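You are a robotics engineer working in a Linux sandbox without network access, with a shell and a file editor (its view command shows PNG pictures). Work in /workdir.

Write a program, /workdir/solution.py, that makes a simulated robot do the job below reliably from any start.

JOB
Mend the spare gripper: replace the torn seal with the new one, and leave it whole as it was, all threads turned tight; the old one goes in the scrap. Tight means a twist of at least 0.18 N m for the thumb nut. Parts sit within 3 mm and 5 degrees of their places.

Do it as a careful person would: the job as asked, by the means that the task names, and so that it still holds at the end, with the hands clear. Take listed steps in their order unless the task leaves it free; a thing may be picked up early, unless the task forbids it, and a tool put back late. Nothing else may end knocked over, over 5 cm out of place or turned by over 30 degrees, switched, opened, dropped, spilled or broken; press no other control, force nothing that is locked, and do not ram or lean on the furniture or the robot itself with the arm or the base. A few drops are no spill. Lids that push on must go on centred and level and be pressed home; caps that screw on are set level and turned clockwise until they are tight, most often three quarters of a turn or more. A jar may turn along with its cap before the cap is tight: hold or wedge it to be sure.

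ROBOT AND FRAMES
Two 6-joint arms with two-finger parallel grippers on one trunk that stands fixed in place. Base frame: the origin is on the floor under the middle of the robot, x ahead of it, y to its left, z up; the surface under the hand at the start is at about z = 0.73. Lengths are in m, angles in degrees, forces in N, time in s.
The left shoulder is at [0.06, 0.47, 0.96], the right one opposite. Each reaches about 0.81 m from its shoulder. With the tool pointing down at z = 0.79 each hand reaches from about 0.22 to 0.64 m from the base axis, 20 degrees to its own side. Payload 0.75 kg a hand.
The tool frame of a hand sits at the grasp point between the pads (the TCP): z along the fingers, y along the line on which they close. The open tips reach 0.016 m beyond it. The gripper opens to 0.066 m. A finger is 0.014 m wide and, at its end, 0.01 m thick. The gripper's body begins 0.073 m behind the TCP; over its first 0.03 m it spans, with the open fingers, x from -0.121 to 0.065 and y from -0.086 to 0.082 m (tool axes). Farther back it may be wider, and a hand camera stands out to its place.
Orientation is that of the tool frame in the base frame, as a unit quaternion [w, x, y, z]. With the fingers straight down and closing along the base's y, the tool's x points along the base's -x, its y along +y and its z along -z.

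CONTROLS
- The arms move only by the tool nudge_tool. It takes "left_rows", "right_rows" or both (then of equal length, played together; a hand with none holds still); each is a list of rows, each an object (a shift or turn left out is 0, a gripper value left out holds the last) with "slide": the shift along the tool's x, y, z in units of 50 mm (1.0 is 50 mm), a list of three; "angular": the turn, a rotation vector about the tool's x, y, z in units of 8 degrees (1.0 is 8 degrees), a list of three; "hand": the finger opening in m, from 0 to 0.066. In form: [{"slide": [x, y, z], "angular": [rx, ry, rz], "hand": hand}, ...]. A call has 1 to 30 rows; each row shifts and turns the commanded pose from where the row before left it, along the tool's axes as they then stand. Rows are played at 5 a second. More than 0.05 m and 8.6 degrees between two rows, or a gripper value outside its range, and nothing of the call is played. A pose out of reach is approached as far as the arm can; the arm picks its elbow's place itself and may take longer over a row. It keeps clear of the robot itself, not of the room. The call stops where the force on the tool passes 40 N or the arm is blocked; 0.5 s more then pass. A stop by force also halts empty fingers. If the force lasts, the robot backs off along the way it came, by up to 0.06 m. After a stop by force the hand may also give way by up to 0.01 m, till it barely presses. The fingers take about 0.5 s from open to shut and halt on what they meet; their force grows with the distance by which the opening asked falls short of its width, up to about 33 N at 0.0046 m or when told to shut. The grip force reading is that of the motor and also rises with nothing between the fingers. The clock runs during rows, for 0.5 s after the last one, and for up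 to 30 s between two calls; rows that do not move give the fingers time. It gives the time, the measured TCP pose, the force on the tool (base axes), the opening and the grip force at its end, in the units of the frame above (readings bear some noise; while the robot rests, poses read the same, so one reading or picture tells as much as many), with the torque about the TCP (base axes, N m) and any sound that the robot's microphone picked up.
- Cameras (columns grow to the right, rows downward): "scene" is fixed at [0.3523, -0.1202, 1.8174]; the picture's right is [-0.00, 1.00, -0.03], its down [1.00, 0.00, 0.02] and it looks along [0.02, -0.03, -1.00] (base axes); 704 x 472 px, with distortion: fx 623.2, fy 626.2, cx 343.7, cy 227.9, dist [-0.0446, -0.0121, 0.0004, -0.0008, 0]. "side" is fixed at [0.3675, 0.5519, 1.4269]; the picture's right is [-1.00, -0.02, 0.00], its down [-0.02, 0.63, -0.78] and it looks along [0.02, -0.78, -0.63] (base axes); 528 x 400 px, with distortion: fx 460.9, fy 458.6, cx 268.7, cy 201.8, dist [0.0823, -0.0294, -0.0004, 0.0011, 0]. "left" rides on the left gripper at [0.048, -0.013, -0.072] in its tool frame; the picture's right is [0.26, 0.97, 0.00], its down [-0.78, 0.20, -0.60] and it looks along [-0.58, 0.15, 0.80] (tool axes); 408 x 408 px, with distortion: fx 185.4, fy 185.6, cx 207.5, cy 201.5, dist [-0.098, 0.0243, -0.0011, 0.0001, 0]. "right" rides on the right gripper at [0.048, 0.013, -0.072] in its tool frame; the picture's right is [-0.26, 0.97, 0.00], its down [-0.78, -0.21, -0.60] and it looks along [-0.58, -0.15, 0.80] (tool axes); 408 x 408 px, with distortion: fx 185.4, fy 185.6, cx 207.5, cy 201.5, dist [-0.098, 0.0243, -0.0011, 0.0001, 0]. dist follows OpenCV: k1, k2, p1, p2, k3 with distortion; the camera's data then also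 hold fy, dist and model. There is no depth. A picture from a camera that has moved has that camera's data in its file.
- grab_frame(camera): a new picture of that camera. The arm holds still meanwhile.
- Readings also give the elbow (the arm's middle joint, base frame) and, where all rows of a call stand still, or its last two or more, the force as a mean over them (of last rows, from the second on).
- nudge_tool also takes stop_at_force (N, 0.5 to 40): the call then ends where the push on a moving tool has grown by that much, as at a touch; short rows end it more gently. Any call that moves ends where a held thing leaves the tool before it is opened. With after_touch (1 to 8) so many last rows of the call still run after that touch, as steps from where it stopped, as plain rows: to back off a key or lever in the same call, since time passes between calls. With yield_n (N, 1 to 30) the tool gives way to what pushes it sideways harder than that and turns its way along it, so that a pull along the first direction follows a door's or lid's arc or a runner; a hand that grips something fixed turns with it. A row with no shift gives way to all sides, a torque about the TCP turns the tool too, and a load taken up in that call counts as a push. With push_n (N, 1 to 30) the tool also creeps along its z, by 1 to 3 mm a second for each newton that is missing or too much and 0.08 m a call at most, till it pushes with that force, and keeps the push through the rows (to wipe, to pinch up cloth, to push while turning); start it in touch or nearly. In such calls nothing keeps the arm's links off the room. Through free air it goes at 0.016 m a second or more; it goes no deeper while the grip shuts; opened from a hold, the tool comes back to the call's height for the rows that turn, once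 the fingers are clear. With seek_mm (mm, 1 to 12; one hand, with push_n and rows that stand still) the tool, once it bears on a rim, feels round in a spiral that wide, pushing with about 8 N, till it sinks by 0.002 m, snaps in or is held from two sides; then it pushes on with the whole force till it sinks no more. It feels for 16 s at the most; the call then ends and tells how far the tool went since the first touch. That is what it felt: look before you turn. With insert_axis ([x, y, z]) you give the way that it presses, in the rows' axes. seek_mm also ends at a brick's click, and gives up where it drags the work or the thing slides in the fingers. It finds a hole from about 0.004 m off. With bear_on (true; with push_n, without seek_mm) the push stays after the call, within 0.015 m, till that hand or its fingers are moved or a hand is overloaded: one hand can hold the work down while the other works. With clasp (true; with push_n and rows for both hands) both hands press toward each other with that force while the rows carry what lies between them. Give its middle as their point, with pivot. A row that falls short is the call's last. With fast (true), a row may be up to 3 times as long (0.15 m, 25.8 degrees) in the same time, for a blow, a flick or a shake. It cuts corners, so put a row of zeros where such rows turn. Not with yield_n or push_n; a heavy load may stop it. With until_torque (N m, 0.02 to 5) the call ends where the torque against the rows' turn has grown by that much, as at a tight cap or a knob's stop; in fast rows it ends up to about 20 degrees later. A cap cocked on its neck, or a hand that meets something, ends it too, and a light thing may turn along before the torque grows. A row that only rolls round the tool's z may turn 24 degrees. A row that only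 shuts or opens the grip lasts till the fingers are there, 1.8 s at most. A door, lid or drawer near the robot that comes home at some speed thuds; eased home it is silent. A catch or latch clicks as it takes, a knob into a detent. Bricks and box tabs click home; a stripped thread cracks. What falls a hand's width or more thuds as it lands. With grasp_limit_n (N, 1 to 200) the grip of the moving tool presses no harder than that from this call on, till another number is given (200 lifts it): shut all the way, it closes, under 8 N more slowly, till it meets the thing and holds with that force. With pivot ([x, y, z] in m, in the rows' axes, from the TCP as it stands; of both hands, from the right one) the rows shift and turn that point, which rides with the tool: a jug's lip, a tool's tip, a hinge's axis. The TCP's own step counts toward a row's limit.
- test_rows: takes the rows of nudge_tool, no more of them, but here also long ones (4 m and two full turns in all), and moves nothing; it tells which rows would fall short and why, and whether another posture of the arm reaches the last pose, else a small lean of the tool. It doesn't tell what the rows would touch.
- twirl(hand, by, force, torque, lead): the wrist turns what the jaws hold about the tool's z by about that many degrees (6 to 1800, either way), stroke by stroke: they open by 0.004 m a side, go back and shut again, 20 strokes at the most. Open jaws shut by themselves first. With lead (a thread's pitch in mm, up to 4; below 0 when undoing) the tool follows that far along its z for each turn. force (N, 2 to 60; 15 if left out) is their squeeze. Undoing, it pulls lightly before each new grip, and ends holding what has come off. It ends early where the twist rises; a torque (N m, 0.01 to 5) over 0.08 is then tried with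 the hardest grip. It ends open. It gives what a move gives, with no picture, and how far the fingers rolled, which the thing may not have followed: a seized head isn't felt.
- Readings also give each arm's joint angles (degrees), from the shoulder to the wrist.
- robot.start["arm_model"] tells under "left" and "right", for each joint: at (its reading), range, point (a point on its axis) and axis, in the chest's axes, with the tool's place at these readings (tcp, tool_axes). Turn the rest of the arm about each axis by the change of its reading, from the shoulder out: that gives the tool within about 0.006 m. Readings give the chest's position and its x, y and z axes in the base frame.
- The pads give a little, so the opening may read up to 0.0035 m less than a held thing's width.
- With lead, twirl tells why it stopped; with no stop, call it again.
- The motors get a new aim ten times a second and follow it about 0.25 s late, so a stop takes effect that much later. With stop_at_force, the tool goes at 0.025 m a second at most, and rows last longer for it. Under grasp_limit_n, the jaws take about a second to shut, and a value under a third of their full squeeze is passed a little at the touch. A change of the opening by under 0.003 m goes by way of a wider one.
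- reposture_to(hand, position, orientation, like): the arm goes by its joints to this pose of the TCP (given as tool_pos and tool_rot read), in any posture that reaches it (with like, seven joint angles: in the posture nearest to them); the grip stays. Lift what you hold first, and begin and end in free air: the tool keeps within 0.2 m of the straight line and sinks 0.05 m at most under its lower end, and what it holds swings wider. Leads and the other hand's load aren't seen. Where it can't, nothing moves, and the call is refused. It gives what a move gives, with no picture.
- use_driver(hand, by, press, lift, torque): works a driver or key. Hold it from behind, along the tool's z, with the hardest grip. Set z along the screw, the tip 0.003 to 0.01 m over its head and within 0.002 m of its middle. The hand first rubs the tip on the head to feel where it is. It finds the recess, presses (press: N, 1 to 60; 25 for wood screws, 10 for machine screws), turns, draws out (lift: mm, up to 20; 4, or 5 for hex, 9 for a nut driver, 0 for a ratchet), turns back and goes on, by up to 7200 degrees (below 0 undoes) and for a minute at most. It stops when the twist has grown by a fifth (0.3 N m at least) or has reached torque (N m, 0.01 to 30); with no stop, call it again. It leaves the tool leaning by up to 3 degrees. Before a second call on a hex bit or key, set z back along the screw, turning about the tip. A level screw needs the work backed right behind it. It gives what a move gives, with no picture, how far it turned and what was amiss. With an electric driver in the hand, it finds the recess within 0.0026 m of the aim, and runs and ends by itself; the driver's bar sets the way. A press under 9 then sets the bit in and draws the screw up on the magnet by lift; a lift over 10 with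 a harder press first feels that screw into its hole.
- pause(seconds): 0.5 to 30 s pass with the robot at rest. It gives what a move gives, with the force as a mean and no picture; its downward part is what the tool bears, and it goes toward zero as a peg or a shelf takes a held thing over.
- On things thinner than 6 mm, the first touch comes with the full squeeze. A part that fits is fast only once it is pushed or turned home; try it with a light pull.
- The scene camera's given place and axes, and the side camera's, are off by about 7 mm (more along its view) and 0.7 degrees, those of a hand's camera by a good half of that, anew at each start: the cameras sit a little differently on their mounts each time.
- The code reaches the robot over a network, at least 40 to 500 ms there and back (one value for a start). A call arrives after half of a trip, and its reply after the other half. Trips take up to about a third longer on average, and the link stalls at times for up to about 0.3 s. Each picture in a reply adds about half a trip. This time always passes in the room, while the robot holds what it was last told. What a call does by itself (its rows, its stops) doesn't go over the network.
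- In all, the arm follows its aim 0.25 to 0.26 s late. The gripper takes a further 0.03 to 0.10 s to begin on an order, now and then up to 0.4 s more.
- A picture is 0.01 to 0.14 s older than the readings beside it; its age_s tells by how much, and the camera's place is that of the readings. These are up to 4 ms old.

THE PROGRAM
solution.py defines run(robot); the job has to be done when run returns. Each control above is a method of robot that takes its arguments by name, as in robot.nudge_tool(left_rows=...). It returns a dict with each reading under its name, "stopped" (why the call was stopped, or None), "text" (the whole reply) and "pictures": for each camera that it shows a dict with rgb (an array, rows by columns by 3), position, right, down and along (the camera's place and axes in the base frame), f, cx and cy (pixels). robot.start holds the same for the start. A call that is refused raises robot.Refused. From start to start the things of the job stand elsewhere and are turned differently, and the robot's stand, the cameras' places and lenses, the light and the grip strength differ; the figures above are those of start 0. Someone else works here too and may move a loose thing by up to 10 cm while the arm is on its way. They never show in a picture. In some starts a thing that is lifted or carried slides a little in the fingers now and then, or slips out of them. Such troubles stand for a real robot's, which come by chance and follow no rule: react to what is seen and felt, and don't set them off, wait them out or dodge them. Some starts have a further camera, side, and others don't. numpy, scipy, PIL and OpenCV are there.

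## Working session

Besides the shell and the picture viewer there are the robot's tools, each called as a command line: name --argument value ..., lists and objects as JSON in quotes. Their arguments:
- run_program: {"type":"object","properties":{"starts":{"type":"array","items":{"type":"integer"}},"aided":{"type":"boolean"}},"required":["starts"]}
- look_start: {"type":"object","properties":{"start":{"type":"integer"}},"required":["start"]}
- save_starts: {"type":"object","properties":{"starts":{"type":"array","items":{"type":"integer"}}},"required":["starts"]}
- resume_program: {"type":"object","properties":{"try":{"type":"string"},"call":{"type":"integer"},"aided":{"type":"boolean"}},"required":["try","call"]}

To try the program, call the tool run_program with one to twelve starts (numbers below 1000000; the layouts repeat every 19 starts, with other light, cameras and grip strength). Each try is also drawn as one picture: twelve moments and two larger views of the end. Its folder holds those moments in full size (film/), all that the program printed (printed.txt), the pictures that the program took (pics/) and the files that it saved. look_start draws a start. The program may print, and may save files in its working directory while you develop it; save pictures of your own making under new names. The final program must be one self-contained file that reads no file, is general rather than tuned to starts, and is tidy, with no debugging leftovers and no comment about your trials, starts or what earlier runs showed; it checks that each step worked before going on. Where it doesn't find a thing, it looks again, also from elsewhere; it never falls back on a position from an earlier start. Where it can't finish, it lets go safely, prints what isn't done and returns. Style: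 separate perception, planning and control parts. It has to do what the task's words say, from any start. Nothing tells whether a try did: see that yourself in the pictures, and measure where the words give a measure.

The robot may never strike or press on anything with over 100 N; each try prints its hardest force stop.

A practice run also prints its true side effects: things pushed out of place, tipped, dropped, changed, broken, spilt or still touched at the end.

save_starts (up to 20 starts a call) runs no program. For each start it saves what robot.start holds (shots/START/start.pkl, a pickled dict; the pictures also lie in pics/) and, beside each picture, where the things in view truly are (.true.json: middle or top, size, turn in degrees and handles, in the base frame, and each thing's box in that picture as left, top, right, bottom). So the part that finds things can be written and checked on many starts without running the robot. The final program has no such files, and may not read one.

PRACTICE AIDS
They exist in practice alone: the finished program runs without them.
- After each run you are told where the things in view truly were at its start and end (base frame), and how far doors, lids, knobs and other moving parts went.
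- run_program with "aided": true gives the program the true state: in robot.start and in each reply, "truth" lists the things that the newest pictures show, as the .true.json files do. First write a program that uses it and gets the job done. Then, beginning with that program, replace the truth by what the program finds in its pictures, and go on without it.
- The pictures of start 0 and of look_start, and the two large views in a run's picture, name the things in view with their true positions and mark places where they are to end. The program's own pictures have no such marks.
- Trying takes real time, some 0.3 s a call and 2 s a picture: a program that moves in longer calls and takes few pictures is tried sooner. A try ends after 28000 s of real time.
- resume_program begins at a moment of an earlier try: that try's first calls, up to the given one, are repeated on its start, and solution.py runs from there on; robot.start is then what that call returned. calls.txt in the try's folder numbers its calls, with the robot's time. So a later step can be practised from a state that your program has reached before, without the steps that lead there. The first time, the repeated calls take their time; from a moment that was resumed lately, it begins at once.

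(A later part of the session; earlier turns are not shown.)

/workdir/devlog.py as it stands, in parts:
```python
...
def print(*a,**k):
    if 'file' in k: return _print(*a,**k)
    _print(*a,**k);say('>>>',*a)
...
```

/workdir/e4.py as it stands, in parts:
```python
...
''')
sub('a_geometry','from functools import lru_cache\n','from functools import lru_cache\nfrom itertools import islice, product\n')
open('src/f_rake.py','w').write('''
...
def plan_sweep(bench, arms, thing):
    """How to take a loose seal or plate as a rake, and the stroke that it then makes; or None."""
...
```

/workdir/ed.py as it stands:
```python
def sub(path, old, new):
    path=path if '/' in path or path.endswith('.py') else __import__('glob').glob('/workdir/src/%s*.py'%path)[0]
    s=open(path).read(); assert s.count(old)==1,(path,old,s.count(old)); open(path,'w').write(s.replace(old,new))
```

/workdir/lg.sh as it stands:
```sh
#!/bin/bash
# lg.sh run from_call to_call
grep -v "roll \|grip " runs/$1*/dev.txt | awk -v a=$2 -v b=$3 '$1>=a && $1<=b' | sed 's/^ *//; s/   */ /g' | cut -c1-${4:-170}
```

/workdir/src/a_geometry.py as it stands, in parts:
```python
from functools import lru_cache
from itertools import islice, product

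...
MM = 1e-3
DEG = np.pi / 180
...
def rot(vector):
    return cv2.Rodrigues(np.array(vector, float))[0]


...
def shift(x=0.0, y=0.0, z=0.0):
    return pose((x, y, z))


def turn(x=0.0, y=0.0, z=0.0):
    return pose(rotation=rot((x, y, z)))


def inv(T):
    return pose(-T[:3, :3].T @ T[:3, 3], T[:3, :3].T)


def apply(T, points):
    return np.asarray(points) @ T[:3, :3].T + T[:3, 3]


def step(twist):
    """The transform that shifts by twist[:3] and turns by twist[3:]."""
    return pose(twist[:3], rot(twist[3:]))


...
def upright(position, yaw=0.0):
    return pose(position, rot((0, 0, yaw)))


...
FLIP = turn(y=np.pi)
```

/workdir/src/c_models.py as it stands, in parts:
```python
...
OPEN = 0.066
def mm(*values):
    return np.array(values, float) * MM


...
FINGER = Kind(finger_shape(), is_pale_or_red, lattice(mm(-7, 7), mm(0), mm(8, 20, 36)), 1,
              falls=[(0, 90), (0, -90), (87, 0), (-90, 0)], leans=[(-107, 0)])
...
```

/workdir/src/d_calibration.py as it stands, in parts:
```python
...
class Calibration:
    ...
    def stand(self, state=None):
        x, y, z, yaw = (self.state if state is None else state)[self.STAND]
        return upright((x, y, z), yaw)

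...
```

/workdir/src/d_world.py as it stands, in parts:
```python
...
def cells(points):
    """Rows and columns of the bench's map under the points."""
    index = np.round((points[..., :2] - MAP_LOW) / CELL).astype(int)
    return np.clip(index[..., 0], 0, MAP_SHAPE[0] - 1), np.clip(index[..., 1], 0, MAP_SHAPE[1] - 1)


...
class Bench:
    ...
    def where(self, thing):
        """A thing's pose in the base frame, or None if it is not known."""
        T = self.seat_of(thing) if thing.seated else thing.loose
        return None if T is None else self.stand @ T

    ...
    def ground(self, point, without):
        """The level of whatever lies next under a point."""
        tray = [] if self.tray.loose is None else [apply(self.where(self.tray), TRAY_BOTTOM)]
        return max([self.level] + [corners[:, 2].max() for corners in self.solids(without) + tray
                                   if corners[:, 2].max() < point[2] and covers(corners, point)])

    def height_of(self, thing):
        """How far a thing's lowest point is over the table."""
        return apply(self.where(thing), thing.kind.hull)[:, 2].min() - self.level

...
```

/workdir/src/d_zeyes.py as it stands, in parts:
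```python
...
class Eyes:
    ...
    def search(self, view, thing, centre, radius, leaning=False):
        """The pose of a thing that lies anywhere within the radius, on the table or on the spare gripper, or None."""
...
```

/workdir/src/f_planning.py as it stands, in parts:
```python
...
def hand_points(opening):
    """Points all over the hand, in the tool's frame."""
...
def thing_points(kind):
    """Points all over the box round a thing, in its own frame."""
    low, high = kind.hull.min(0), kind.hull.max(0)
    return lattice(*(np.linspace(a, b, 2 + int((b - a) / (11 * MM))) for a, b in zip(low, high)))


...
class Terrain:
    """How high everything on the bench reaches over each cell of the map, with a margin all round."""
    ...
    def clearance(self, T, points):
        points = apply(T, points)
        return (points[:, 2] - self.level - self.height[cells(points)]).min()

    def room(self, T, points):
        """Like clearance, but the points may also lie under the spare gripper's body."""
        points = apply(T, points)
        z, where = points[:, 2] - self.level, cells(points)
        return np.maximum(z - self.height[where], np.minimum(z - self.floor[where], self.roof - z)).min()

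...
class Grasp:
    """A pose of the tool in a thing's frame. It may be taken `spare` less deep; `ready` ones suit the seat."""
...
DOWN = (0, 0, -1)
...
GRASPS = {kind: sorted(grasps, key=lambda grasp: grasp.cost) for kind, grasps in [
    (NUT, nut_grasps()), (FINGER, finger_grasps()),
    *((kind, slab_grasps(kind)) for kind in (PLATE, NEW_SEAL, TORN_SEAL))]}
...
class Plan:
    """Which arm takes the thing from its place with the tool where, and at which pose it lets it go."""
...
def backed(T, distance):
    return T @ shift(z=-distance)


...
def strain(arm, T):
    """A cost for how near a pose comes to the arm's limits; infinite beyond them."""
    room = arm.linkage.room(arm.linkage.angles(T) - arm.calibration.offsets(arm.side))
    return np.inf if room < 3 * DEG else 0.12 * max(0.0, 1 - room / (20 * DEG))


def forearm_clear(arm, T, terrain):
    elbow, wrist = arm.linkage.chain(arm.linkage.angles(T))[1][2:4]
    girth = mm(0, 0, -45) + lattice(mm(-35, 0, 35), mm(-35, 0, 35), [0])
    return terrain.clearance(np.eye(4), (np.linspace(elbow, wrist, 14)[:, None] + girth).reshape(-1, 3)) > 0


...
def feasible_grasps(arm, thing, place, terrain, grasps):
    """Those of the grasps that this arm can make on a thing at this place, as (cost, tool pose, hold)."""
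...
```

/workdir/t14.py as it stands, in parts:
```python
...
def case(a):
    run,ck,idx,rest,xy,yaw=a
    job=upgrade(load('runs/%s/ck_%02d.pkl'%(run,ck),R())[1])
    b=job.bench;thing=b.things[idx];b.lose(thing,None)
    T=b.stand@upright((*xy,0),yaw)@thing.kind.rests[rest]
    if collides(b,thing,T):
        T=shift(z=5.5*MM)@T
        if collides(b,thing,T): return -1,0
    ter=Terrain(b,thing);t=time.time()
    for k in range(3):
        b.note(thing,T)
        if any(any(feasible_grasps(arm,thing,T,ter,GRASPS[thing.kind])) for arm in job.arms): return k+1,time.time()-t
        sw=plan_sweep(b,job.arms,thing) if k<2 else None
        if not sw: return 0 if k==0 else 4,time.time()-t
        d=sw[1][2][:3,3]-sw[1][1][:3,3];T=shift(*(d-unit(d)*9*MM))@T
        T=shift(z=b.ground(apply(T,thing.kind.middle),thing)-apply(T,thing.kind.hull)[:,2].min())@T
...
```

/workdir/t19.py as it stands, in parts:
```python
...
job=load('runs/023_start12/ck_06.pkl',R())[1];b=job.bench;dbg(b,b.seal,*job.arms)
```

```bash
cd /workdir; cp -r src tmp/src_before_push; cat > src/f_rake.py <<'EOF'


# ----------------------------------------------------------------------------
# Planning: pushing a thing out of a nook in which the hand cannot take it
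# ----------------------------------------------------------------------------

RAKE_GRASPS = [Grasp(mm(0, -7, 68), (side, 0, 0), DOWN, 0, 6 * MM, 0, 19.5 * MM, 0, False) for side in (1, -1)]
PRONGS, RUN_UP, STEP_IN = 12 * MM, 9 * MM, 45 * MM       # the jaws' opening; the ways to the thing and down behind it
SLIDES = np.arange(0.01, 0.25, 0.01)
STANCES = sorted(((0.004 * lean + 0.04 * (yaw % 180 > 0) + 10 * abs(aside) + 12 * height,
                   turn(*lean * DEG * rot((0, 0, bearing * DEG))[:, 0]) @ turn(z=yaw * DEG) @ FLIP, aside, height)
                  for lean in (0, 10, 20, 32) for bearing in range(0, 360, 45) if lean or not bearing
                  for yaw in range(0, 360, 90) for aside in mm(0, 8, -8) for height in mm(2.5, 8.5)),
                 key=lambda stance: stance[0])


class Pusher:
    """An arm's bare jaws or, with the plan that takes it by its tip, a loose finger that reaches deeper."""

    def __init__(self, arm, rake=None):
        self.arm, self.rake, self.cost = arm, rake, 0.3 if rake else 0.0
        self.points = hand_points(rake.hold.grasp.width if rake else PRONGS)
        if rake:
            self.points = np.r_[self.points, apply(rake.hold.T, thing_points(FINGER))]

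    def fits(self, T, terrain):
        return terrain.room(T, self.points) > 0 and strain(self.arm, T) < 0.1

    def gets_away(self, T, terrain):
        above = backed(T, STEP_IN)
        return (terrain.clearance(above, self.points) > 0 and strain(self.arm, above) < 0.1 and
                self.fits(backed(T, STEP_IN / 2), terrain) and forearm_clear(self.arm, T, terrain))

    def starts(self, points, way, terrain):
        """Poses of the tool with which it stands right behind the points, as (cost, pose), the cheapest first."""
        frame = upright((*points.mean(0)[:2], terrain.level), np.arctan2(way[1], way[0]))
        rear, _, _ = apply(inv(frame), points).min(0)
        top = points[:, 2].max() - terrain.level
        for cost, stance, aside, height in STANCES:
            turned = apply(stance, self.points)
            above = turned[:, 2] - turned[:, 2].min()
            offset = (rear - RUN_UP - turned[above < top, 0].max(), aside - turned[above < 6 * MM, 1].mean(),
                      height - turned[:, 2].min())
            T = frame @ shift(*offset) @ stance
            if height < top - 4 * MM and self.fits(T, terrain) and self.gets_away(T, terrain):
                yield self.cost + cost, T


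def openness(arms, point, terrain):
    """The share of the ways round in which a hand could stand upright on the table at a point."""
    poses = [upright((*point[:2], terrain.level + 25 * MM), yaw * DEG) @ FLIP for yaw in range(0, 360, 30)]
    return np.mean([terrain.clearance(T, hand_points(OPEN)) > 0 and min(strain(arm, T) for arm in arms) < 0.06
                    for T in poses])


def slides(bench, arms, thing, terrain):
    """The directions in which a thing can slide, each with the merits of where it gets to, step by step."""
    kind, tight = thing.kind, Terrain(bench, thing, 0.0)
    core = thing_points(kind)
    core = apply(bench.where(thing), core - np.clip(core - kind.middle, -4 * MM, 4 * MM))

    def snags(move):
        return np.sum((tight.floor[cells(core + move)] > bench.height_of(thing) + 3 * MM) | ~bench.inland[cells(core + move)])

    def merit(end):
        out = min(np.linalg.norm((end - bench.stand[:3, 3])[:2]), 0.15)
        return np.sqrt(openness(arms, end, terrain)) + 3 * out + 8 * min(terrain.empty[cells(end)], 25 * MM)

    for angle in np.arange(0, 360, 15) * DEG:
        way = rot((0, 0, angle))[:, 0]
        lengths = list(takewhile(lambda length: snags(length * way) <= snags(0), SLIDES))
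        if len(lengths) > 2:
            yield way, [merit(core.mean(0) + length * way) - 1.2 * length - (length < 0.025) for length in lengths]


def plan_push(bench, arms, thing):
    """What to push a thing on the table with, and the tool's poses where the stroke starts and ends; or None."""
    before, after, pushers = Terrain(bench), Terrain(bench, thing), [Pusher(arm) for arm in arms]
    for finger, arm in product(bench.fingers, arms):
        if finger is not thing and finger.loose is not None:
            place, terrain = bench.where(finger), Terrain(bench, finger)
            pushers += [Pusher(arm, Plan(arm, hold, place, T, place, cost))
                        for cost, T, hold in islice(feasible_grasps(arm, finger, place, terrain, RAKE_GRASPS), 1)]
    points = apply(bench.where(thing), thing_points(thing.kind))
    best, bound = None, -np.inf
    for (way, merits), pusher in product(sorted(slides(bench, arms, thing, after), key=lambda slide: -max(slide[1])), pushers):
        for cost, start in pusher.starts(points, way, before) if max(merits) - pusher.cost > bound else ():
            if max(merits) - cost <= bound:
                break
            for length, merit in zip(SLIDES, merits):
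                end = shift(*(length + RUN_UP) * way) @ start
                if not pusher.fits(end, after):
                    break
                if merit - cost > bound and pusher.gets_away(end, after):
                    best, bound = (pusher, start, end), merit - cost
    return best
EOF
python3 - <<'EOF'
from ed import sub
sub('a_geometry','from itertools import islice, product','from itertools import islice, product, takewhile')
import re
s=open('t14.py').read()
s=s.replace("sw=plan_sweep(b,job.arms,thing) if k<2 else None","sw=plan_push(b,job.arms,thing) if k<2 else None").replace("d=sw[1][2][:3,3]-sw[1][1][:3,3]","d=sw[2][:3,3]-sw[1][:3,3]")
open('t14.py','w').write(s)
EOF
time python3 t14.py 024_start19,024_start26 nut,nutside,plate 40
```

```text
024_start19 nut direct 9 one 12 two 0 | none 3 stuck 7 max 9s
024_start19 nutside direct 7 one 10 two 2 | none 2 stuck 10 max 9s
024_start19 plate direct 3 one 2 two 1 | none 0 stuck 1 max 4s
024_start26 nut direct 10 one 19 two 0 | none 1 stuck 5 max 9s
024_start26 nutside direct 9 one 17 two 2 | none 2 stuck 5 max 8s
024_start26 plate direct 6 one 3 two 1 | none 0 stuck 3 max 4s
real	2m32.903s
user	4m43.270s
sys	0m1.578s
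```

```bash
cd /workdir; python3 -c "
import cv2
im=cv2.imread('tmp/m.png');cv2.imwrite('tmp/m.png',cv2.resize(im,None,fx=1.7,fy=1.7,interpolation=cv2.INTER_NEAREST))"
```

```text
(no output)
```

View /workdir/tmp/m.png

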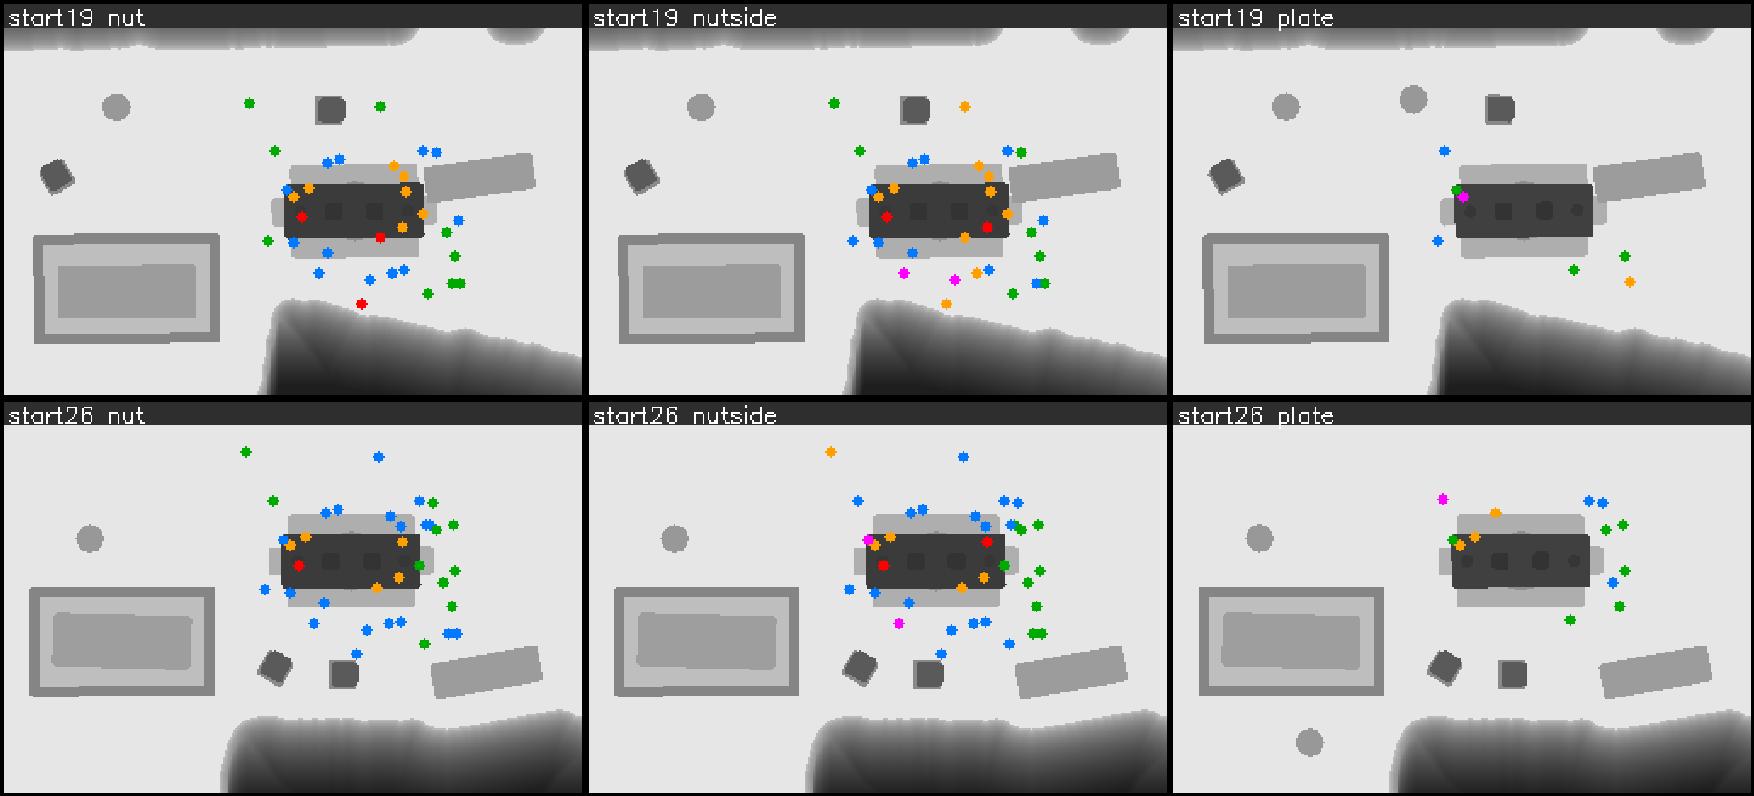

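```bash
cd /workdir; python3 - <<'EOF'
from ed import sub
sub('f_rake','''    points = apply(bench.where(thing), thing_points(thing.kind))
    best, bound = None, -np.inf
''','''    points = apply(bench.where(thing), thing_points(thing.kind))

    @lru_cache(None)
    def still_stuck(*move):
        T = shift(*move) @ bench.where(thing)
        T = shift(z=bench.ground(apply(T, thing.kind.middle), thing) - bench.level - bench.height_of(thing)) @ T
        return not any(any(feasible_grasps(arm, thing, T, after, GRASPS[thing.kind])) for arm in arms)

    best, bound = None, -np.inf
''')
sub('f_rake','''                if merit - cost > bound and pusher.gets_away(end, after):
                    best, bound = (pusher, start, end), merit - cost
''','''                if merit - cost > bound and pusher.gets_away(end, after):
                    worth = merit - cost - 0.6 * still_stuck(*length * way)
                    if worth > bound:
                        best, bound = (pusher, start, end), worth
''')
sub('f_rake','SLIDES = np.arange(0.01, 0.25, 0.01)','SLIDES = np.arange(0.015, 0.26, 0.015)')
sub('f_rake','if len(lengths) > 2:','if len(lengths) > 1:')
EOF
time python3 t14.py 024_start19,024_start26 nutside,plate,fing3 50; python3 -c "
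import cv2
im=cv2.imread('tmp/m.png');cv2.imwrite('tmp/m.png',cv2.resize(im,None,fx=1.7,fy=1.7,interpolation=cv2.INTER_NEAREST))"
```

```text
024_start19 nutside direct 8 one 19 two 0 | none 3 stuck 9 max 9s
024_start19 plate direct 3 one 4 two 1 | none 0 stuck 0 max 4s
024_start19 fing3 direct 6 one 4 two 0 | none 5 stuck 6 max 4s
024_start26 nutside direct 10 one 23 two 2 | none 2 stuck 5 max 9s
024_start26 plate direct 6 one 5 two 1 | none 0 stuck 2 max 4s
024_start26 fing3 direct 8 one 1 two 0 | none 6 stuck 8 max 4s
real	2m17.987s
user	4m25.950s
sys	0m1.444s
```

View /workdir/tmp/m.png

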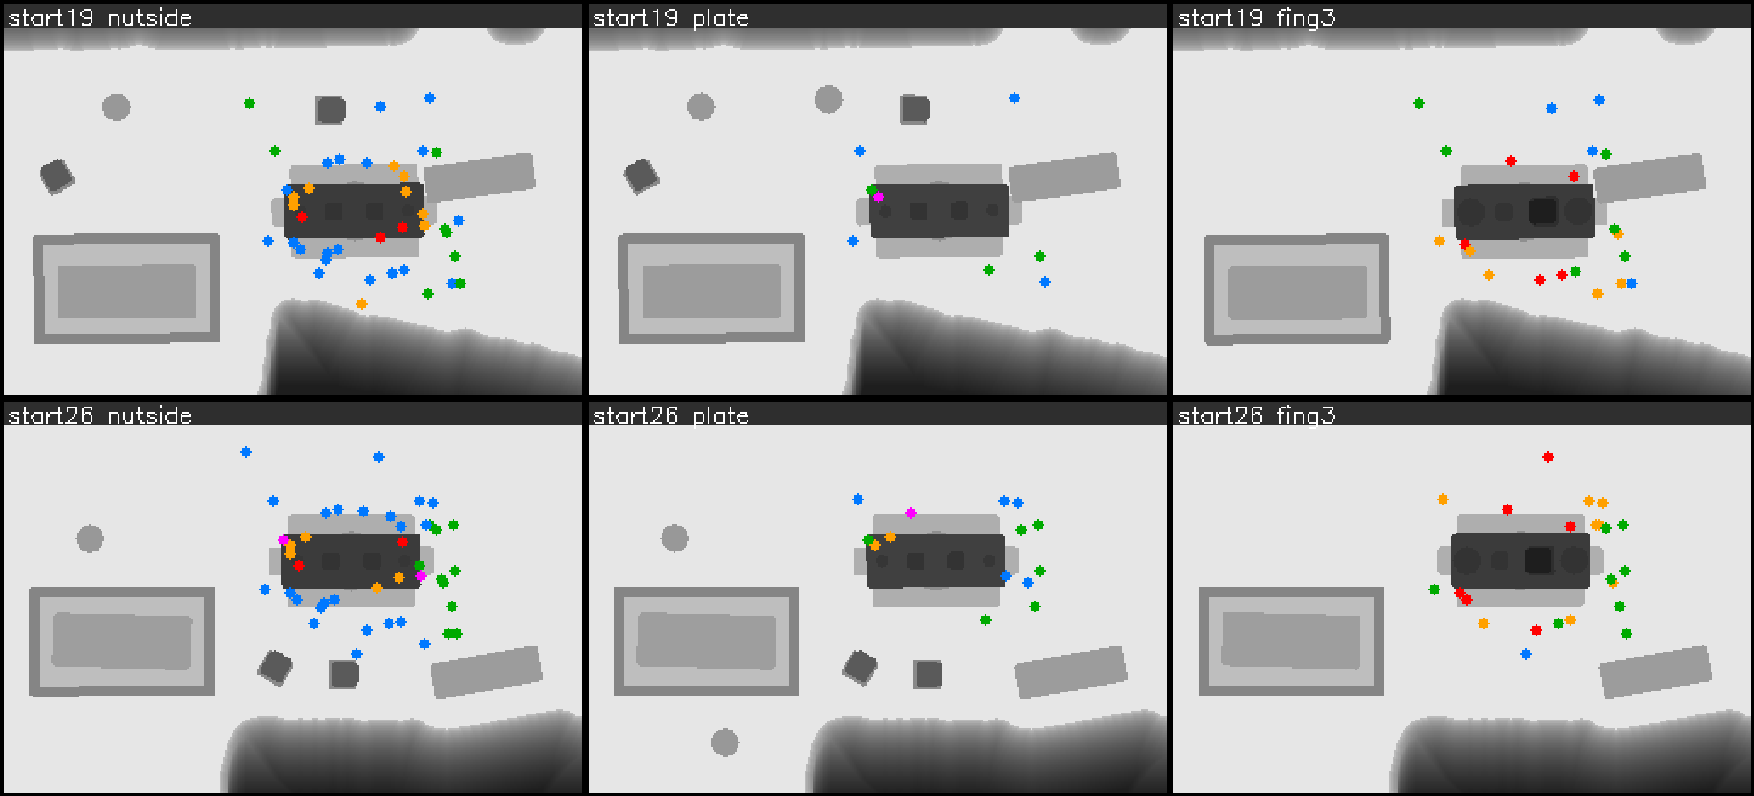

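```bash
cd /workdir; for r in runs/025_*; do echo "== $r"; grep "MONKEY\|>>>" $r/dev.txt | cut -c1-220 | head -14; done
```

```text
== runs/025_start38
 221  563   !! MONKEY dropped thumb nut at (411.8 -62.5 136.8 yaw -179 tilt 0) v [-0.   -0.   -0.01] now [([-223.0, -188.0, -722.0], 0), ([297.0, -422.0, 8.0], 0)]
 221  563 >>> trying again: the thumb nut slipped out of the jaws
 236  608   !! MONKEY dropped torn seal at (621.8 -480.4 16.8 yaw 0 tilt 0) v [ 0.02 -0.01 -0.04] now [([615.0, -485.0, 5.0], 0)]
 236  608 >>> trying again: the torn seal slipped out of the jaws
 238  612 >>> trying again: there is no way to take the thumb nut
 253  686 >>> trying again: there is no way to take the thumb nut
 257  704 >>> trying again: there is no way to take the thumb nut
 259  717 >>> trying again: there is no way to take the thumb nut
 261  727 >>> trying again: there is no way to take the thumb nut
 263  735 >>> trying again: there is no way to take the thumb nut
 265  744 >>> trying again: there is no way to take the thumb nut
 274  787 >>> trying again: there is no way to take the thumb nut
 283  829 >>> trying again: there is no way to take the thumb nut
 292  869 >>> trying again: there is no way to take the thumb nut
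== runs/025_start39
  37  108   !! MONKEY kept hold finger
  38  110 >>> trying again: the finger slipped out of the jaws
  44  139 >>> trying again: there is no way to take the finger
  48  186 >>> trying again: the finger is not where it was
  52  205 >>> trying again: the finger is not where it was
  56  223 >>> trying again: the finger is not where it was
  60  240 >>> trying again: the finger is not where it was
  64  258 >>> trying again: the finger is not where it was
  68  276 >>> trying again: the finger is not where it was
  72  294 >>> trying again: the finger is not where it was
  76  312 >>> trying again: the finger is not where it was
  80  330 >>> trying again: the finger is not where it was
  84  348 >>> trying again: the finger is not where it was
  84  348 >>> stopped: the finger could not be brought to the table
== runs/025_start40
  36  118   !! MONKEY kept hold finger
  37  121 >>> trying again: the finger slipped out of the jaws
 135  381   !! MONKEY dropped thumb nut at (337.3 -442.9 54.3 yaw 54 tilt 0) v [-0.01 -0.04 -0.02] now [([582.0, -477.0, 8.0], 0), ([342.0, -432.0, 8.0], 0)]
 135  381 >>> trying again: the thumb nut slipped out of the jaws
 150  417   !! MONKEY dropped cover plate at (289.2 -359.9 16.9 yaw -90 tilt 0) v [-0.  0.  0.] now [([292.0, -360.0, 4.0], 0)]
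 150  417 >>> trying again: the cover plate slipped out of the jaws
 213  574   !! MONKEY dropped thumb nut at (358.9 -115.4 153.6 yaw 61 tilt 1) v [ 0.    0.   -0.02] now [([364.0, -117.0, 145.0], 0), ([342.0, -432.0, 8.0], 0)]
 213  574 >>> trying again: the thumb nut slipped out of the jaws
 296  807   !! MONKEY kept hold thumb nut
 300  815 >>> trying again: the thumb nut is not where it was
 315  862 >>> trying again: there is no way to take the thumb nut
 317  870 >>> trying again: there is no way to take the thumb nut
 319  878 >>> trying again: there is no way to take the thumb nut
 321  885 >>> trying again: there is no way to take the thumb nut
== runs/025_start41
  86  229   !! MONKEY dropped thumb nut at (350.6 -366.9 105.0 yaw 57 tilt 0) v [-0.01 -0.04 -0.03] now [([353.0, -355.0, 8.0], 0), ([364.0, -243.0, 139.0], 0)]
  86  229 >>> trying again: the thumb nut slipped out of the jaws
 133  337   !! MONKEY dropped thumb nut at (358.8 -296.0 150.3 yaw -118 tilt 1) v [-0.02 -0.04 -0.03] now [([353.0, -355.0, 8.0], 0), ([359.0, -282.0, 8.0], 0)]
 133  337 >>> trying again: the thumb nut slipped out of the jaws
 205  498   !! MONKEY dropped thumb nut at (357.6 -260.2 164.2 yaw 101 tilt 0) v [ 0.01  0.04 -0.02] now [([357.0, -315.0, 8.0], 180), ([358.0, -280.0, 8.0], 0)]
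 205  498 >>> trying again: the thumb nut slipped out of the jaws
 209  505 >>> trying again: there is no way to take the torn seal
 209  505 >>> trying again: there is no way to take the thumb nut
 239  601 >>> trying again: the thumb nut is not where it was
 355  950 >>> trying again: a thumb nut does not get tight
 477 1305 >>> trying again: a thumb nut does not get tight
 589 1648 >>> trying again: a thumb nut does not get tight
 713 2018 >>> trying again: a thumb nut does not get tight
 826 2354 >>> trying again: a thumb nut does not get tight
== runs/025_start42
  38  116   !! MONKEY dropped finger at (457.8 -191.0 154.4 yaw -168 tilt 0) v [ 0.09 -0.05 -0.03] now [([386.0, -502.0, 39.0], 0), ([433.0, -271.0, 12.0], 93)]
  38  116 >>> trying again: the finger slipped out of the jaws
 174  462   !! MONKEY kept hold new seal
 200  516 >>> trying again: the cover plate is not where it was
 230  588   !! MONKEY dropped thumb nut at (382.0 -102.1 168.8 yaw 60 tilt 0) v [0.07 0.08 0.07] now [([277.0, -87.0, 8.0], 180), ([273.0, -149.0, 8.0], 0)]
 230  588 >>> trying again: the thumb nut slipped out of the jaws
 234  595 >>> trying again: there is no way to take the torn seal
 234  595 >>> trying again: there is no way to take the thumb nut
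 236  602 >>> trying again: there is no way to take the thumb nut
 238  608 >>> trying again: there is no way to take the thumb nut
 240  613 >>> trying again: there is no way to take the thumb nut
 242  619 >>> trying again: there is no way to take the thumb nut
 244  624 >>> trying again: there is no way to take the thumb nut
 246  630 >>> trying again: there is no way to take the thumb nut
== runs/025_start43
  39  116   !! MONKEY dropped finger at (295.7 -198.3 33.2 yaw -122 tilt 0) v [-0.07 -0.04 -0.14] now [([532.0, -225.0, 39.0], 0), ([284.0, -126.0, 12.0], 93)]
  39  116 >>> trying again: the finger slipped out of the jaws
  90  238   !! MONKEY dropped thumb nut at (336.2 -169.2 126.1 yaw 145 tilt 1) v [-0.03 -0.02 -0.03] now [([345.0, -161.0, 8.0], 0), ([414.0, -193.0, 139.0], 0)]
  90  238 >>> trying again: the thumb nut slipped out of the jaws
 136  347   !! MONKEY dropped thumb nut at (319.8 -221.1 95.0 yaw 114 tilt 0) v [-0.02  0.   -0.03] now [([345.0, -161.0, 8.0], 0), ([330.0, -221.0, 8.0], 0)]
 136  347 >>> trying again: the thumb nut slipped out of the jaws
 146  375 >>> trying again: the cover plate slipped out of the jaws
 198  494   !! MONKEY dropped new seal at (411.1 -123.7 138.8 yaw 1 tilt 1) v [ 0.   -0.01  0.  ] now [([414.0, -131.0, 117.0], 0)]
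 198  494 >>> trying again: the new seal slipped out of the jaws
 220  544 >>> trying again: the cover plate is not where it was
 248  602   !! MONKEY dropped torn seal at (479.3 -414.4 57.7 yaw -3 tilt 0) v [-0.05 -0.03  0.06] now [([507.0, -401.0, 9.0], 0)]
 248  602 >>> trying again: the torn seal slipped out of the jaws
 250  606 >>> trying again: there is no way to take the thumb nut
 252  611 >>> trying again: there is no way to take the thumb nut
== runs/025_start44
  25   79   !! MONKEY kept hold finger
  89  230   !! MONKEY dropped thumb nut at (417.2 -64.1 154.0 yaw -67 tilt 1) v [ 0.   -0.    0.03] now [([414.0, -67.0, 145.0], 0), ([414.0, -193.0, 139.0], 0)]
  89  230 >>> trying again: the thumb nut slipped out of the jaws
 114  289   !! MONKEY dropped thumb nut at (386.9 -98.9 176.5 yaw -144 tilt 4) v [-0.02 -0.01 -0.01] now [([389.0, -93.0, 139.0], 0), ([414.0, -193.0, 139.0], 0)]
 114  289 >>> trying again: the thumb nut slipped out of the jaws
 128  328   !! MONKEY kept hold thumb nut
 177  434   !! MONKEY dropped thumb nut at (419.1 -188.6 152.8 yaw -77 tilt 0) v [ 0.   -0.    0.03] now [([287.0, -212.0, 8.0], 0), ([414.0, -193.0, 145.0], 0)]
 177  434 >>> trying again: the thumb nut slipped out of the jaws
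 232  559 >>> trying again: the scrap tray is not where it was
== runs/025_start46
  91  234   !! MONKEY dropped thumb nut at (409.7 -77.3 172.6 yaw -73 tilt 2) v [ 0.01 -0.02  0.04] now [([389.0, -33.0, 12.0], 90), ([414.0, -193.0, 139.0], 0)]
  91  234 >>> trying again: the thumb nut slipped out of the jaws
 237  606 >>> trying again: there is no way to take the thumb nut
 239  613 >>> trying again: there is no way to take the thumb nut
 241  622 >>> trying again: there is no way to take the thumb nut
 243  628 >>> trying again: there is no way to take the thumb nut
 245  637 >>> trying again: there is no way to take the thumb nut
 249  657 >>> trying again: there is no way to take the thumb nut
 251  665 >>> trying again: there is no way to take the thumb nut
 253  674 >>> trying again: there is no way to take the thumb nut
 255  683 >>> trying again: there is no way to take the thumb nut
 257  692 >>> trying again: there is no way to take the thumb nut
 259  701 >>> trying again: there is no way to take the thumb nut
 259  701 >>> stopped: the thumb nut could not be brought to the seat
```

```bash
cd /workdir; ./lg.sh 025_start39 30 53 230; echo; ./lg.sh 025_start40 268 317 200; python3 t13.py 2>&1 | tail -30
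```

```text
30 97 went right (412.8 -153.8 250.0 yaw -91 lean 0) miss [-0.1 -0.5 1.08] F [-1.1 -2.7 -1.6]
31 97 stand p10 right True m0.85/n542 innov [-2.1 -0.1 -0.3 | -0.3 -0.3 0.0] 0.2s
35 105 ! None pop
37 108 !! MONKEY kept hold finger
38 110 ! stopped in row 9 (right hand): the held thing left the tool; the commanded pose is now the measured one None
38 110 >>> trying again: the finger slipped out of the jaws
41 118 went right (484.8 -211.7 215.8 yaw 0 lean 2) miss [ 0.42 1.16 19.46] F [-1.1 0.5 -0.5]
42 118 search p11 finger (False,) None m0.57/n172 m0.64/n91 m0.84/n50 7.3s
42 118 search p11 finger (True,) None m0.57/n176 m0.89/n69 m0.55/n139 9.3s
43 139 went right (485.4 -211.9 198.8 yaw 90 lean 0) miss [1. 0.92 2.39] F [ 2.3 1.9 -1.6]
44 139 search p12 finger (False,) (444.1 -312.5 10.2 yaw -179 tilt 91) m0.64/n149 m0.71/n126 m0.56/n180 true-bel [-106.35 -186.35 29.21] tilt 0 10.3s
44 139 plan NONE 0.1s
44 139 >>> trying again: there is no way to take the finger
45 174 went right (443.9 -311.6 197.4 yaw 0 lean 0) miss [-0.21 0.91 1.07] F [-0.9 -0.7 0.1]
46 174 search p13 finger (False,) (454.1 -297.3 13.8 yaw -93 tilt 90) m0.60/n179 m0.59/n134 m0.50/n177 true-bel [ -76.49 -162.46 25.27] tilt 0 6.5s
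46 174 plan right cost 1.26 from (454.1 -297.3 13.8 yaw -93 tilt 90) tool (452.3 -352.4 26.9 yaw 90 lean 40) to (518.5 -260.0 -3.6 yaw 90 tilt 0) tool (522.5 -273.1 51.4 yaw -90 lean 50) 1.1s
47 186 went right (456.4 -390.5 70.3 yaw 90 lean 40) miss [-0.27 -0.27 -1.28] F [-0.4 0.2 -0.9]
48 186 locate p14 finger None m0.54/n206 expected (454.1 -297.3 13.8 yaw -93 tilt 90) true-bel [ -76.49 -162.46 25.27] tilt 0
48 186 >>> trying again: the finger is not where it was
49 192 went right (453.4 -299.0 195.8 yaw 0 lean 0) miss [-0.63 -1.68 -0.57] F [-0.5 -1. -1. ]
50 192 search p15 finger (False,) (454.4 -296.9 10.2 yaw -94 tilt 88) m0.62/n177 m0.52/n174 m0.53/n189 true-bel [ -76.4 -162.9 26.98] tilt 0 7.1s
50 192 plan right cost 1.33 from (454.4 -296.9 13.7 yaw -94 tilt 88) tool (451.7 -347.6 24.6 yaw 89 lean 38) to (518.5 -260.0 0.2 yaw 90 tilt 0) tool (522.5 -268.4 51.3 yaw -90 lean 50) 1.1s
51 205 went right (457.4 -385.9 75.5 yaw 89 lean 38) miss [ 0.98 1.16 -0.37] F [ 2. 0.6 -1. ]
52 205 locate p16 finger None m0.57/n203 expected (454.4 -296.9 10.2 yaw -94 tilt 88) true-bel [ -76.4 -162.9 26.98] tilt 0
52 205 >>> trying again: the finger is not where it was
53 210 went right (454.0 -297.3 196.6 yaw -0 lean 0) miss [-0.33 -0.39 0.22] F [ 1. -0.3 -0.3]

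269 738 ! stopped in row 7 (right hand): the torque grew by the amount asked; the commanded pose is now the measured one None
276 746 stand p34 right True m0.89/n480 innov [-1.2 -1.0 -0.2 | -0.2 -0.2 0.2] 0.2s
276 746 CHECKPOINT 09
276 746 BRING thumb nut seat
276 746 plan right final cost 0.06 from (342.5 -428.6 -2.5 yaw 0 tilt 0) tool (342.5 -428.6 15.5 yaw 105 lean 0) to (360.1 -241.9 134.7 yaw -134 tilt 0) tool (360.1 -241.9 152.7 yaw 136 lean 0) 0.2s
277 751 went right (350.5 -428.3 58.4 yaw 107 lean 0) miss [ 8.09 0.32 -1.1 ] F [ 1.6 0.8 -1.2]
278 751 locate p35 thumb nut (339.9 -429.3 -2.5 yaw 0 tilt 0) m0.82/n40 [-2.5 -0.7 0.0 | 0.0 0.0 -0.1] true-bel [ 2.07 -2.69 2.51] tilt 0
282 763 went right (360.5 -242.2 180.3 yaw 136 lean 0) miss [-0.15 0.27 0.05] F [ 0.1 -0.7 -2.2]
283 763 hold p36 True m1.00/n41 [0.0 1.0 3.5 | 0.0 0.0 0.0] true-bel [5.31 0.33 0.49] tilt 1
283 763 stand p36 right True m0.89/n231 innov [-0.2 -0.5 -0.2 | -0.0 -0.1 0.0] 0.2s
285 768 settle True 1 miss [0.3 -0.4 -0.3 | 0.1 0.3 -0.0]
286 770 sink 7.2 tool (361.0 -241.9 155.8 yaw 136 lean 0) part (361.0 -242.0 140.9 yaw -134 tilt 0) F [-1.8 -1. 3.5] w 24.0
287 776 stir 6.1 tool (361.6 -241.4 155.8 yaw 136 lean 1) part (361.6 -241.6 141.0 yaw -134 tilt 1) F [-0.7 -0.5 9. ] w 24.0
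288 782 stir 7.1 tool (362.8 -241.1 155.7 yaw 136 lean 1) part (362.6 -241.4 140.9 yaw -134 tilt 1) F [1.2 1.7 8.5] w 24.0
289 785 went right (359.9 -242.6 176.1 yaw 136 lean 0) miss [-0.2 -0.89 -0.55] F [-0.9 -0.2 -1.2]
290 785 hold p37 True m1.00/n41 [0.1 0.1 0.3 | 0.0 0.0 0.0] true-bel [4.95 0.93 0.36] tilt 1
290 785 stand p37 right True m0.87/n234 innov [-0.3 -0.1 -0.2 | -0.0 -0.1 -0.0] 0.2s
292 791 sink 7.9 tool (360.8 -242.2 155.9 yaw 136 lean 0) part (361.0 -242.5 141.4 yaw -134 tilt 0) F [-3. -2.2 6.8] w 24.0
293 796 stir 6.6 tool (363.0 -240.7 155.6 yaw 136 lean 0) part (363.2 -241.0 141.1 yaw -134 tilt 0) F [2.7 1.6 8.6] w 24.0
296 807 !! MONKEY kept hold thumb nut
297 811 stir 7.3 tool (363.4 -237.6 149.2 yaw 136 lean 1) part (363.3 -238.0 134.7 yaw -134 tilt 1) F [ 7.2 7.7 -5.6] w 20.6
297 811 let go (363.3 -238.0 134.7 yaw -134 tilt 1) F [ 7.2 7.7 -5.6]
300 815 stand p38 right True m0.76/n361 innov [-0.1 -0.1 0.6 | -0.0 -0.0 -0.0] 0.2s
300 815 locate p38 thumb nut None m0.23/n44 expected (360.4 -241.8 134.5 yaw 1 tilt 0) true-bel [11.61 6.85 0.49] tilt 90
300 815 >>> trying again: the thumb nut is not where it was
301 822 went right (359.9 -242.6 198.3 yaw 0 lean 0) miss [-0.49 -0.72 0.97] F [-1.7 -1.4 -0.9]
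302 822 search p39 thumb nut (False,) None m1.00/n35 m0.54/n50 m0.46/n51 1.8s
302 822 search p39 thumb nut (True,) None m1.00/n35 m1.00/n35 m1.00/n35 3.5s
303 832 went right (361.9 -240.2 197.3 yaw 90 lean 0) miss [ 1.53 1.62 -0.03] F [ 1.5 1.7 -1.5]
304 832 search p40 thumb nut (False,) (376.1 -226.4 140.3 yaw -44 tilt 88) m1.00/n44 m0.64/n64 m1.00/n24 true-bel [ 1.52 -2.86 2.38] tilt 90 2.2s
304 832 plan NONE 0.1s
304 832 plan right cost 1.01 from (458.0 -443.5 0.8 yaw 2 tilt 0) tool (456.2 -379.6 18.4 yaw 92 lean 0) to (600.0 -500.0 -2.7 yaw 15 tilt 0) tool (583.4 -438.2 14.9 yaw 105 lean 0) 2.1s
305 843 went right (455.1 -379.2 57.8 yaw 91 lean 0) miss [-1.14 0.37 1.03] F [-2. -0.3 -0.7]
306 843 locate p41 torn seal (457.5 -445.4 2.1 yaw 1 tilt 0) m0.84/n193 [-0.5 -1.8 0.8 | 0.0 0.0 -0.3] true-bel [ 1.51 -3.64 1.86] tilt 0
310 854 went right (582.3 -438.7 28.3 yaw 105 lean 0) miss [-1.26 -0.11 -0.85] F [-6.2 0.4 -0.9]
312 858 let go (601.9 -499.9 -2.4 yaw 15 tilt 0) F [-3.1 -0.3 0.8]
315 862 locate p42 torn seal (602.3 -500.0 -2.2 yaw 14 tilt 0) m1.00/n199 [0.3 -0.3 0.2 | 0.1 0.5 -0.9] true-bel [-0.31 -6.95 2.22] tilt 0
315 862 plan NONE 0.1s
315 862 >>> trying again: there is no way to take the thumb nut
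316 870 went right (375.2 -226.7 196.4 yaw 0 lean 0) miss [-0.91 -0.25 -0.96] F [ 0.9 0.8 -0.7]
317 870 search p43 thumb nut (False,) (376.8 -227.0 140.7 yaw -44 tilt 91) m1.00/n44 m0.52/n64 m0.66/n39 true-bel [ 0.69 -2.17 2.4 ] tilt 90 2.2s
317 870 plan NONE 0.1s
317 870 >>> trying again: there is no way to take the thumb nut
runs/023_start15 13 carries 213s
runs/023_start16 13 carries 898s
runs/023_start18 13 carries 205s
runs/023_start21 12 carries 186s
runs/023_start23 13 carries 216s
runs/023_start32 13 carries 221s
runs/023_start36 14 carries 240s
runs/023_start7 13 carries 218s
runs/023_start8 13 carries 210s
runs/023_start9 12 carries 195s
runs/024_start10 12 carries 254s
runs/024_start12 16 carries 258s LOST w55 after 2.5s (prev call 0.0) moved [-2. -8. 46.] LOST w55 after 3.5s (prev call 0.0) moved [ 20.  64. 173.]
runs/024_start13 15 carries 218s LOST w53 after 3.4s (prev call 0.0) moved [ 11. -91.  60.] LOST w53 after 3.0s (prev call 0.0) moved [-100.  -52.   52.]
runs/024_start16 13 carries 290s
runs/024_start19 13 carries 251s
runs/024_start24 3 carries 29s LOST w25 after 4.9s (prev call 0.0) moved [-48. -58.  18.]
runs/024_start26 13 carries 221s
runs/024_start37 13 carries 211s
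runs/025_start38 10 carries 165s
runs/025_start39 3 carries 16s LOST w18 after 2.3s (prev call 0.0) moved [ 73. -60. -75.]
runs/025_start40 12 carries 180s LOST w19 after 2.3s (prev call 0.0) moved [ 78.  21. -57.]
runs/025_start41 11 carries 134s LOST w24 after 3.6s (prev call 0.0) moved [  8.  90. 167.]
runs/025_start42 10 carries 136s
runs/025_start43 11 carries 126s LOST w56 after 6.0s (prev call 0.0) moved [ -68. -214. -106.]
runs/025_start44 19 carries 281s LOST w25 after 2.0s (prev call 0.0) moved [-19.   6.  -0.]
runs/025_start46 10 carries 141s
runs/027_start26 1 carries 32s
runs/028_start26 2 carries 42s
runs/029_start26 1 carries 28s
runs/030_start26 1 carries 28s
```

```bash
cd /workdir; cat > t26.py <<'EOF'
"""insertion statistics"""
import glob,re,sys,collections
st=collections.defaultdict(list)
for d in sorted(sum((glob.glob('runs/%s_*'%r) for r in sys.argv[1].split(',')),[])):
    cur=None;seq=''
    for l in open(d+'/dev.txt'):
        m=re.search(r'BRING (.*) (seat|table|tray)',l)
        if m or 'END' in l:
            if cur and seq: st[cur].append((seq,d[5:]))
            cur=m.group(1) if m and m.group(2)=='seat' else None;seq=''
        elif re.search(r'  sink \d',l): seq+='s'
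        elif '  stir ' in l: seq+='O'
        elif '  hold ' in l: seq+='|'
        elif '>>>' in l: seq+='!'
for k,v in st.items():
    c=collections.Counter(s for s,_ in v);print(k,len(v),[(s,n) if n>1 else (s,[r for q,r in v if q==s][0]) for s,n in c.most_common()])
EOF
python3 t26.py 022,023,024,025; python3 t13.py | grep -v "^runs/0\(0\|1\|20\|21\|25\)" | grep LOST
```

```text
new seal 38 [('|ss', 14), ('|ssO', 10), ('|sOsO', 8), ('|sOsO|ss|ssO', '022_start17'), ('!|sOsO', '022_start5'), ('!!!!!!!!!!!!!!!!!!!!!', '023_start12'), ('!|sOOsOO|sOOsOO|sOsOO|sOOsOO|sOsOO|sOOsOO!|sOOsOO|sOsOO|sOsOO!|sOOsOO|sOOsOO|sOOsOO!|sOOsOO|sOsOO|sOOsOO|sOOsOO|sOsOO|sOOsOO!!!!!!!!!!!!!', '023_start16'), ('!|ssO', '024_start13'), ('|sOs!|ssO', '025_start43')]
cover plate 36 [('|ss', 13), ('|ssO', 9), ('|sOsO', 5), ('|sOs', 4), ('!!!!!!!!!!!!!!!!!!', '022_start9'), ('!!|sOsO', '024_start12'), ('!|ssO', '024_start13'), ('!|sOsO', '025_start42'), ('!|ss', '025_start43')]
thumb nut 65 [('|sO', 23), ('|s', 17), ('|sOO|sO', 4), ('|sOO', 4), ('|sOO|s', 3), ('!|sO', 2), ('!!!!!!!!!!!!!!!!!!', 2), ('!|s', '022_start13'), ('!!|sOO|sOO|sO', '022_start4'), ('!!!|sO', '023_start10'), ('|!!|sO', '024_start26'), ('|!!!!!!!!!!!!!!!!!!', '025_start38'), ('|!', '025_start40'), ('|sOO|sOO!!!!!!!!!!!!!!!!', '025_start40'), ('!!!|s!!!!!!!!!!!!!!', '025_start41'), ('|sOO|sOO|sOO', '025_start44'), ('!!!!!!!!!!!!!!!!!', '025_start46')]
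finger 58 [('|sO', 29), ('|s', 20), ('|sOO', 2), ('|sOO|sOO|sOO', 2), ('|sO|s|sO', '022_start17'), ('|sOO|s', '022_start2'), ('|sOO|sO', '022_start3'), ('|sOO|sOO|sOO!|sOO|s', '022_start5'), ('|sOO|sOO', '023_start36')]
runs/022_start1 14 carries 217s LOST w25 after 7.4s (prev call 0.0) moved [  94. -153.  -54.]
runs/023_start10 13 carries 190s LOST w24 after 2.1s (prev call 0.0) moved [-20.  -2.  -3.]
runs/024_start12 16 carries 258s LOST w55 after 2.5s (prev call 0.0) moved [-2. -8. 46.] LOST w55 after 3.5s (prev call 0.0) moved [ 20.  64. 173.]
runs/024_start13 15 carries 218s LOST w53 after 3.4s (prev call 0.0) moved [ 11. -91.  60.] LOST w53 after 3.0s (prev call 0.0) moved [-100.  -52.   52.]
runs/024_start24 3 carries 29s LOST w25 after 4.9s (prev call 0.0) moved [-48. -58.  18.]
```

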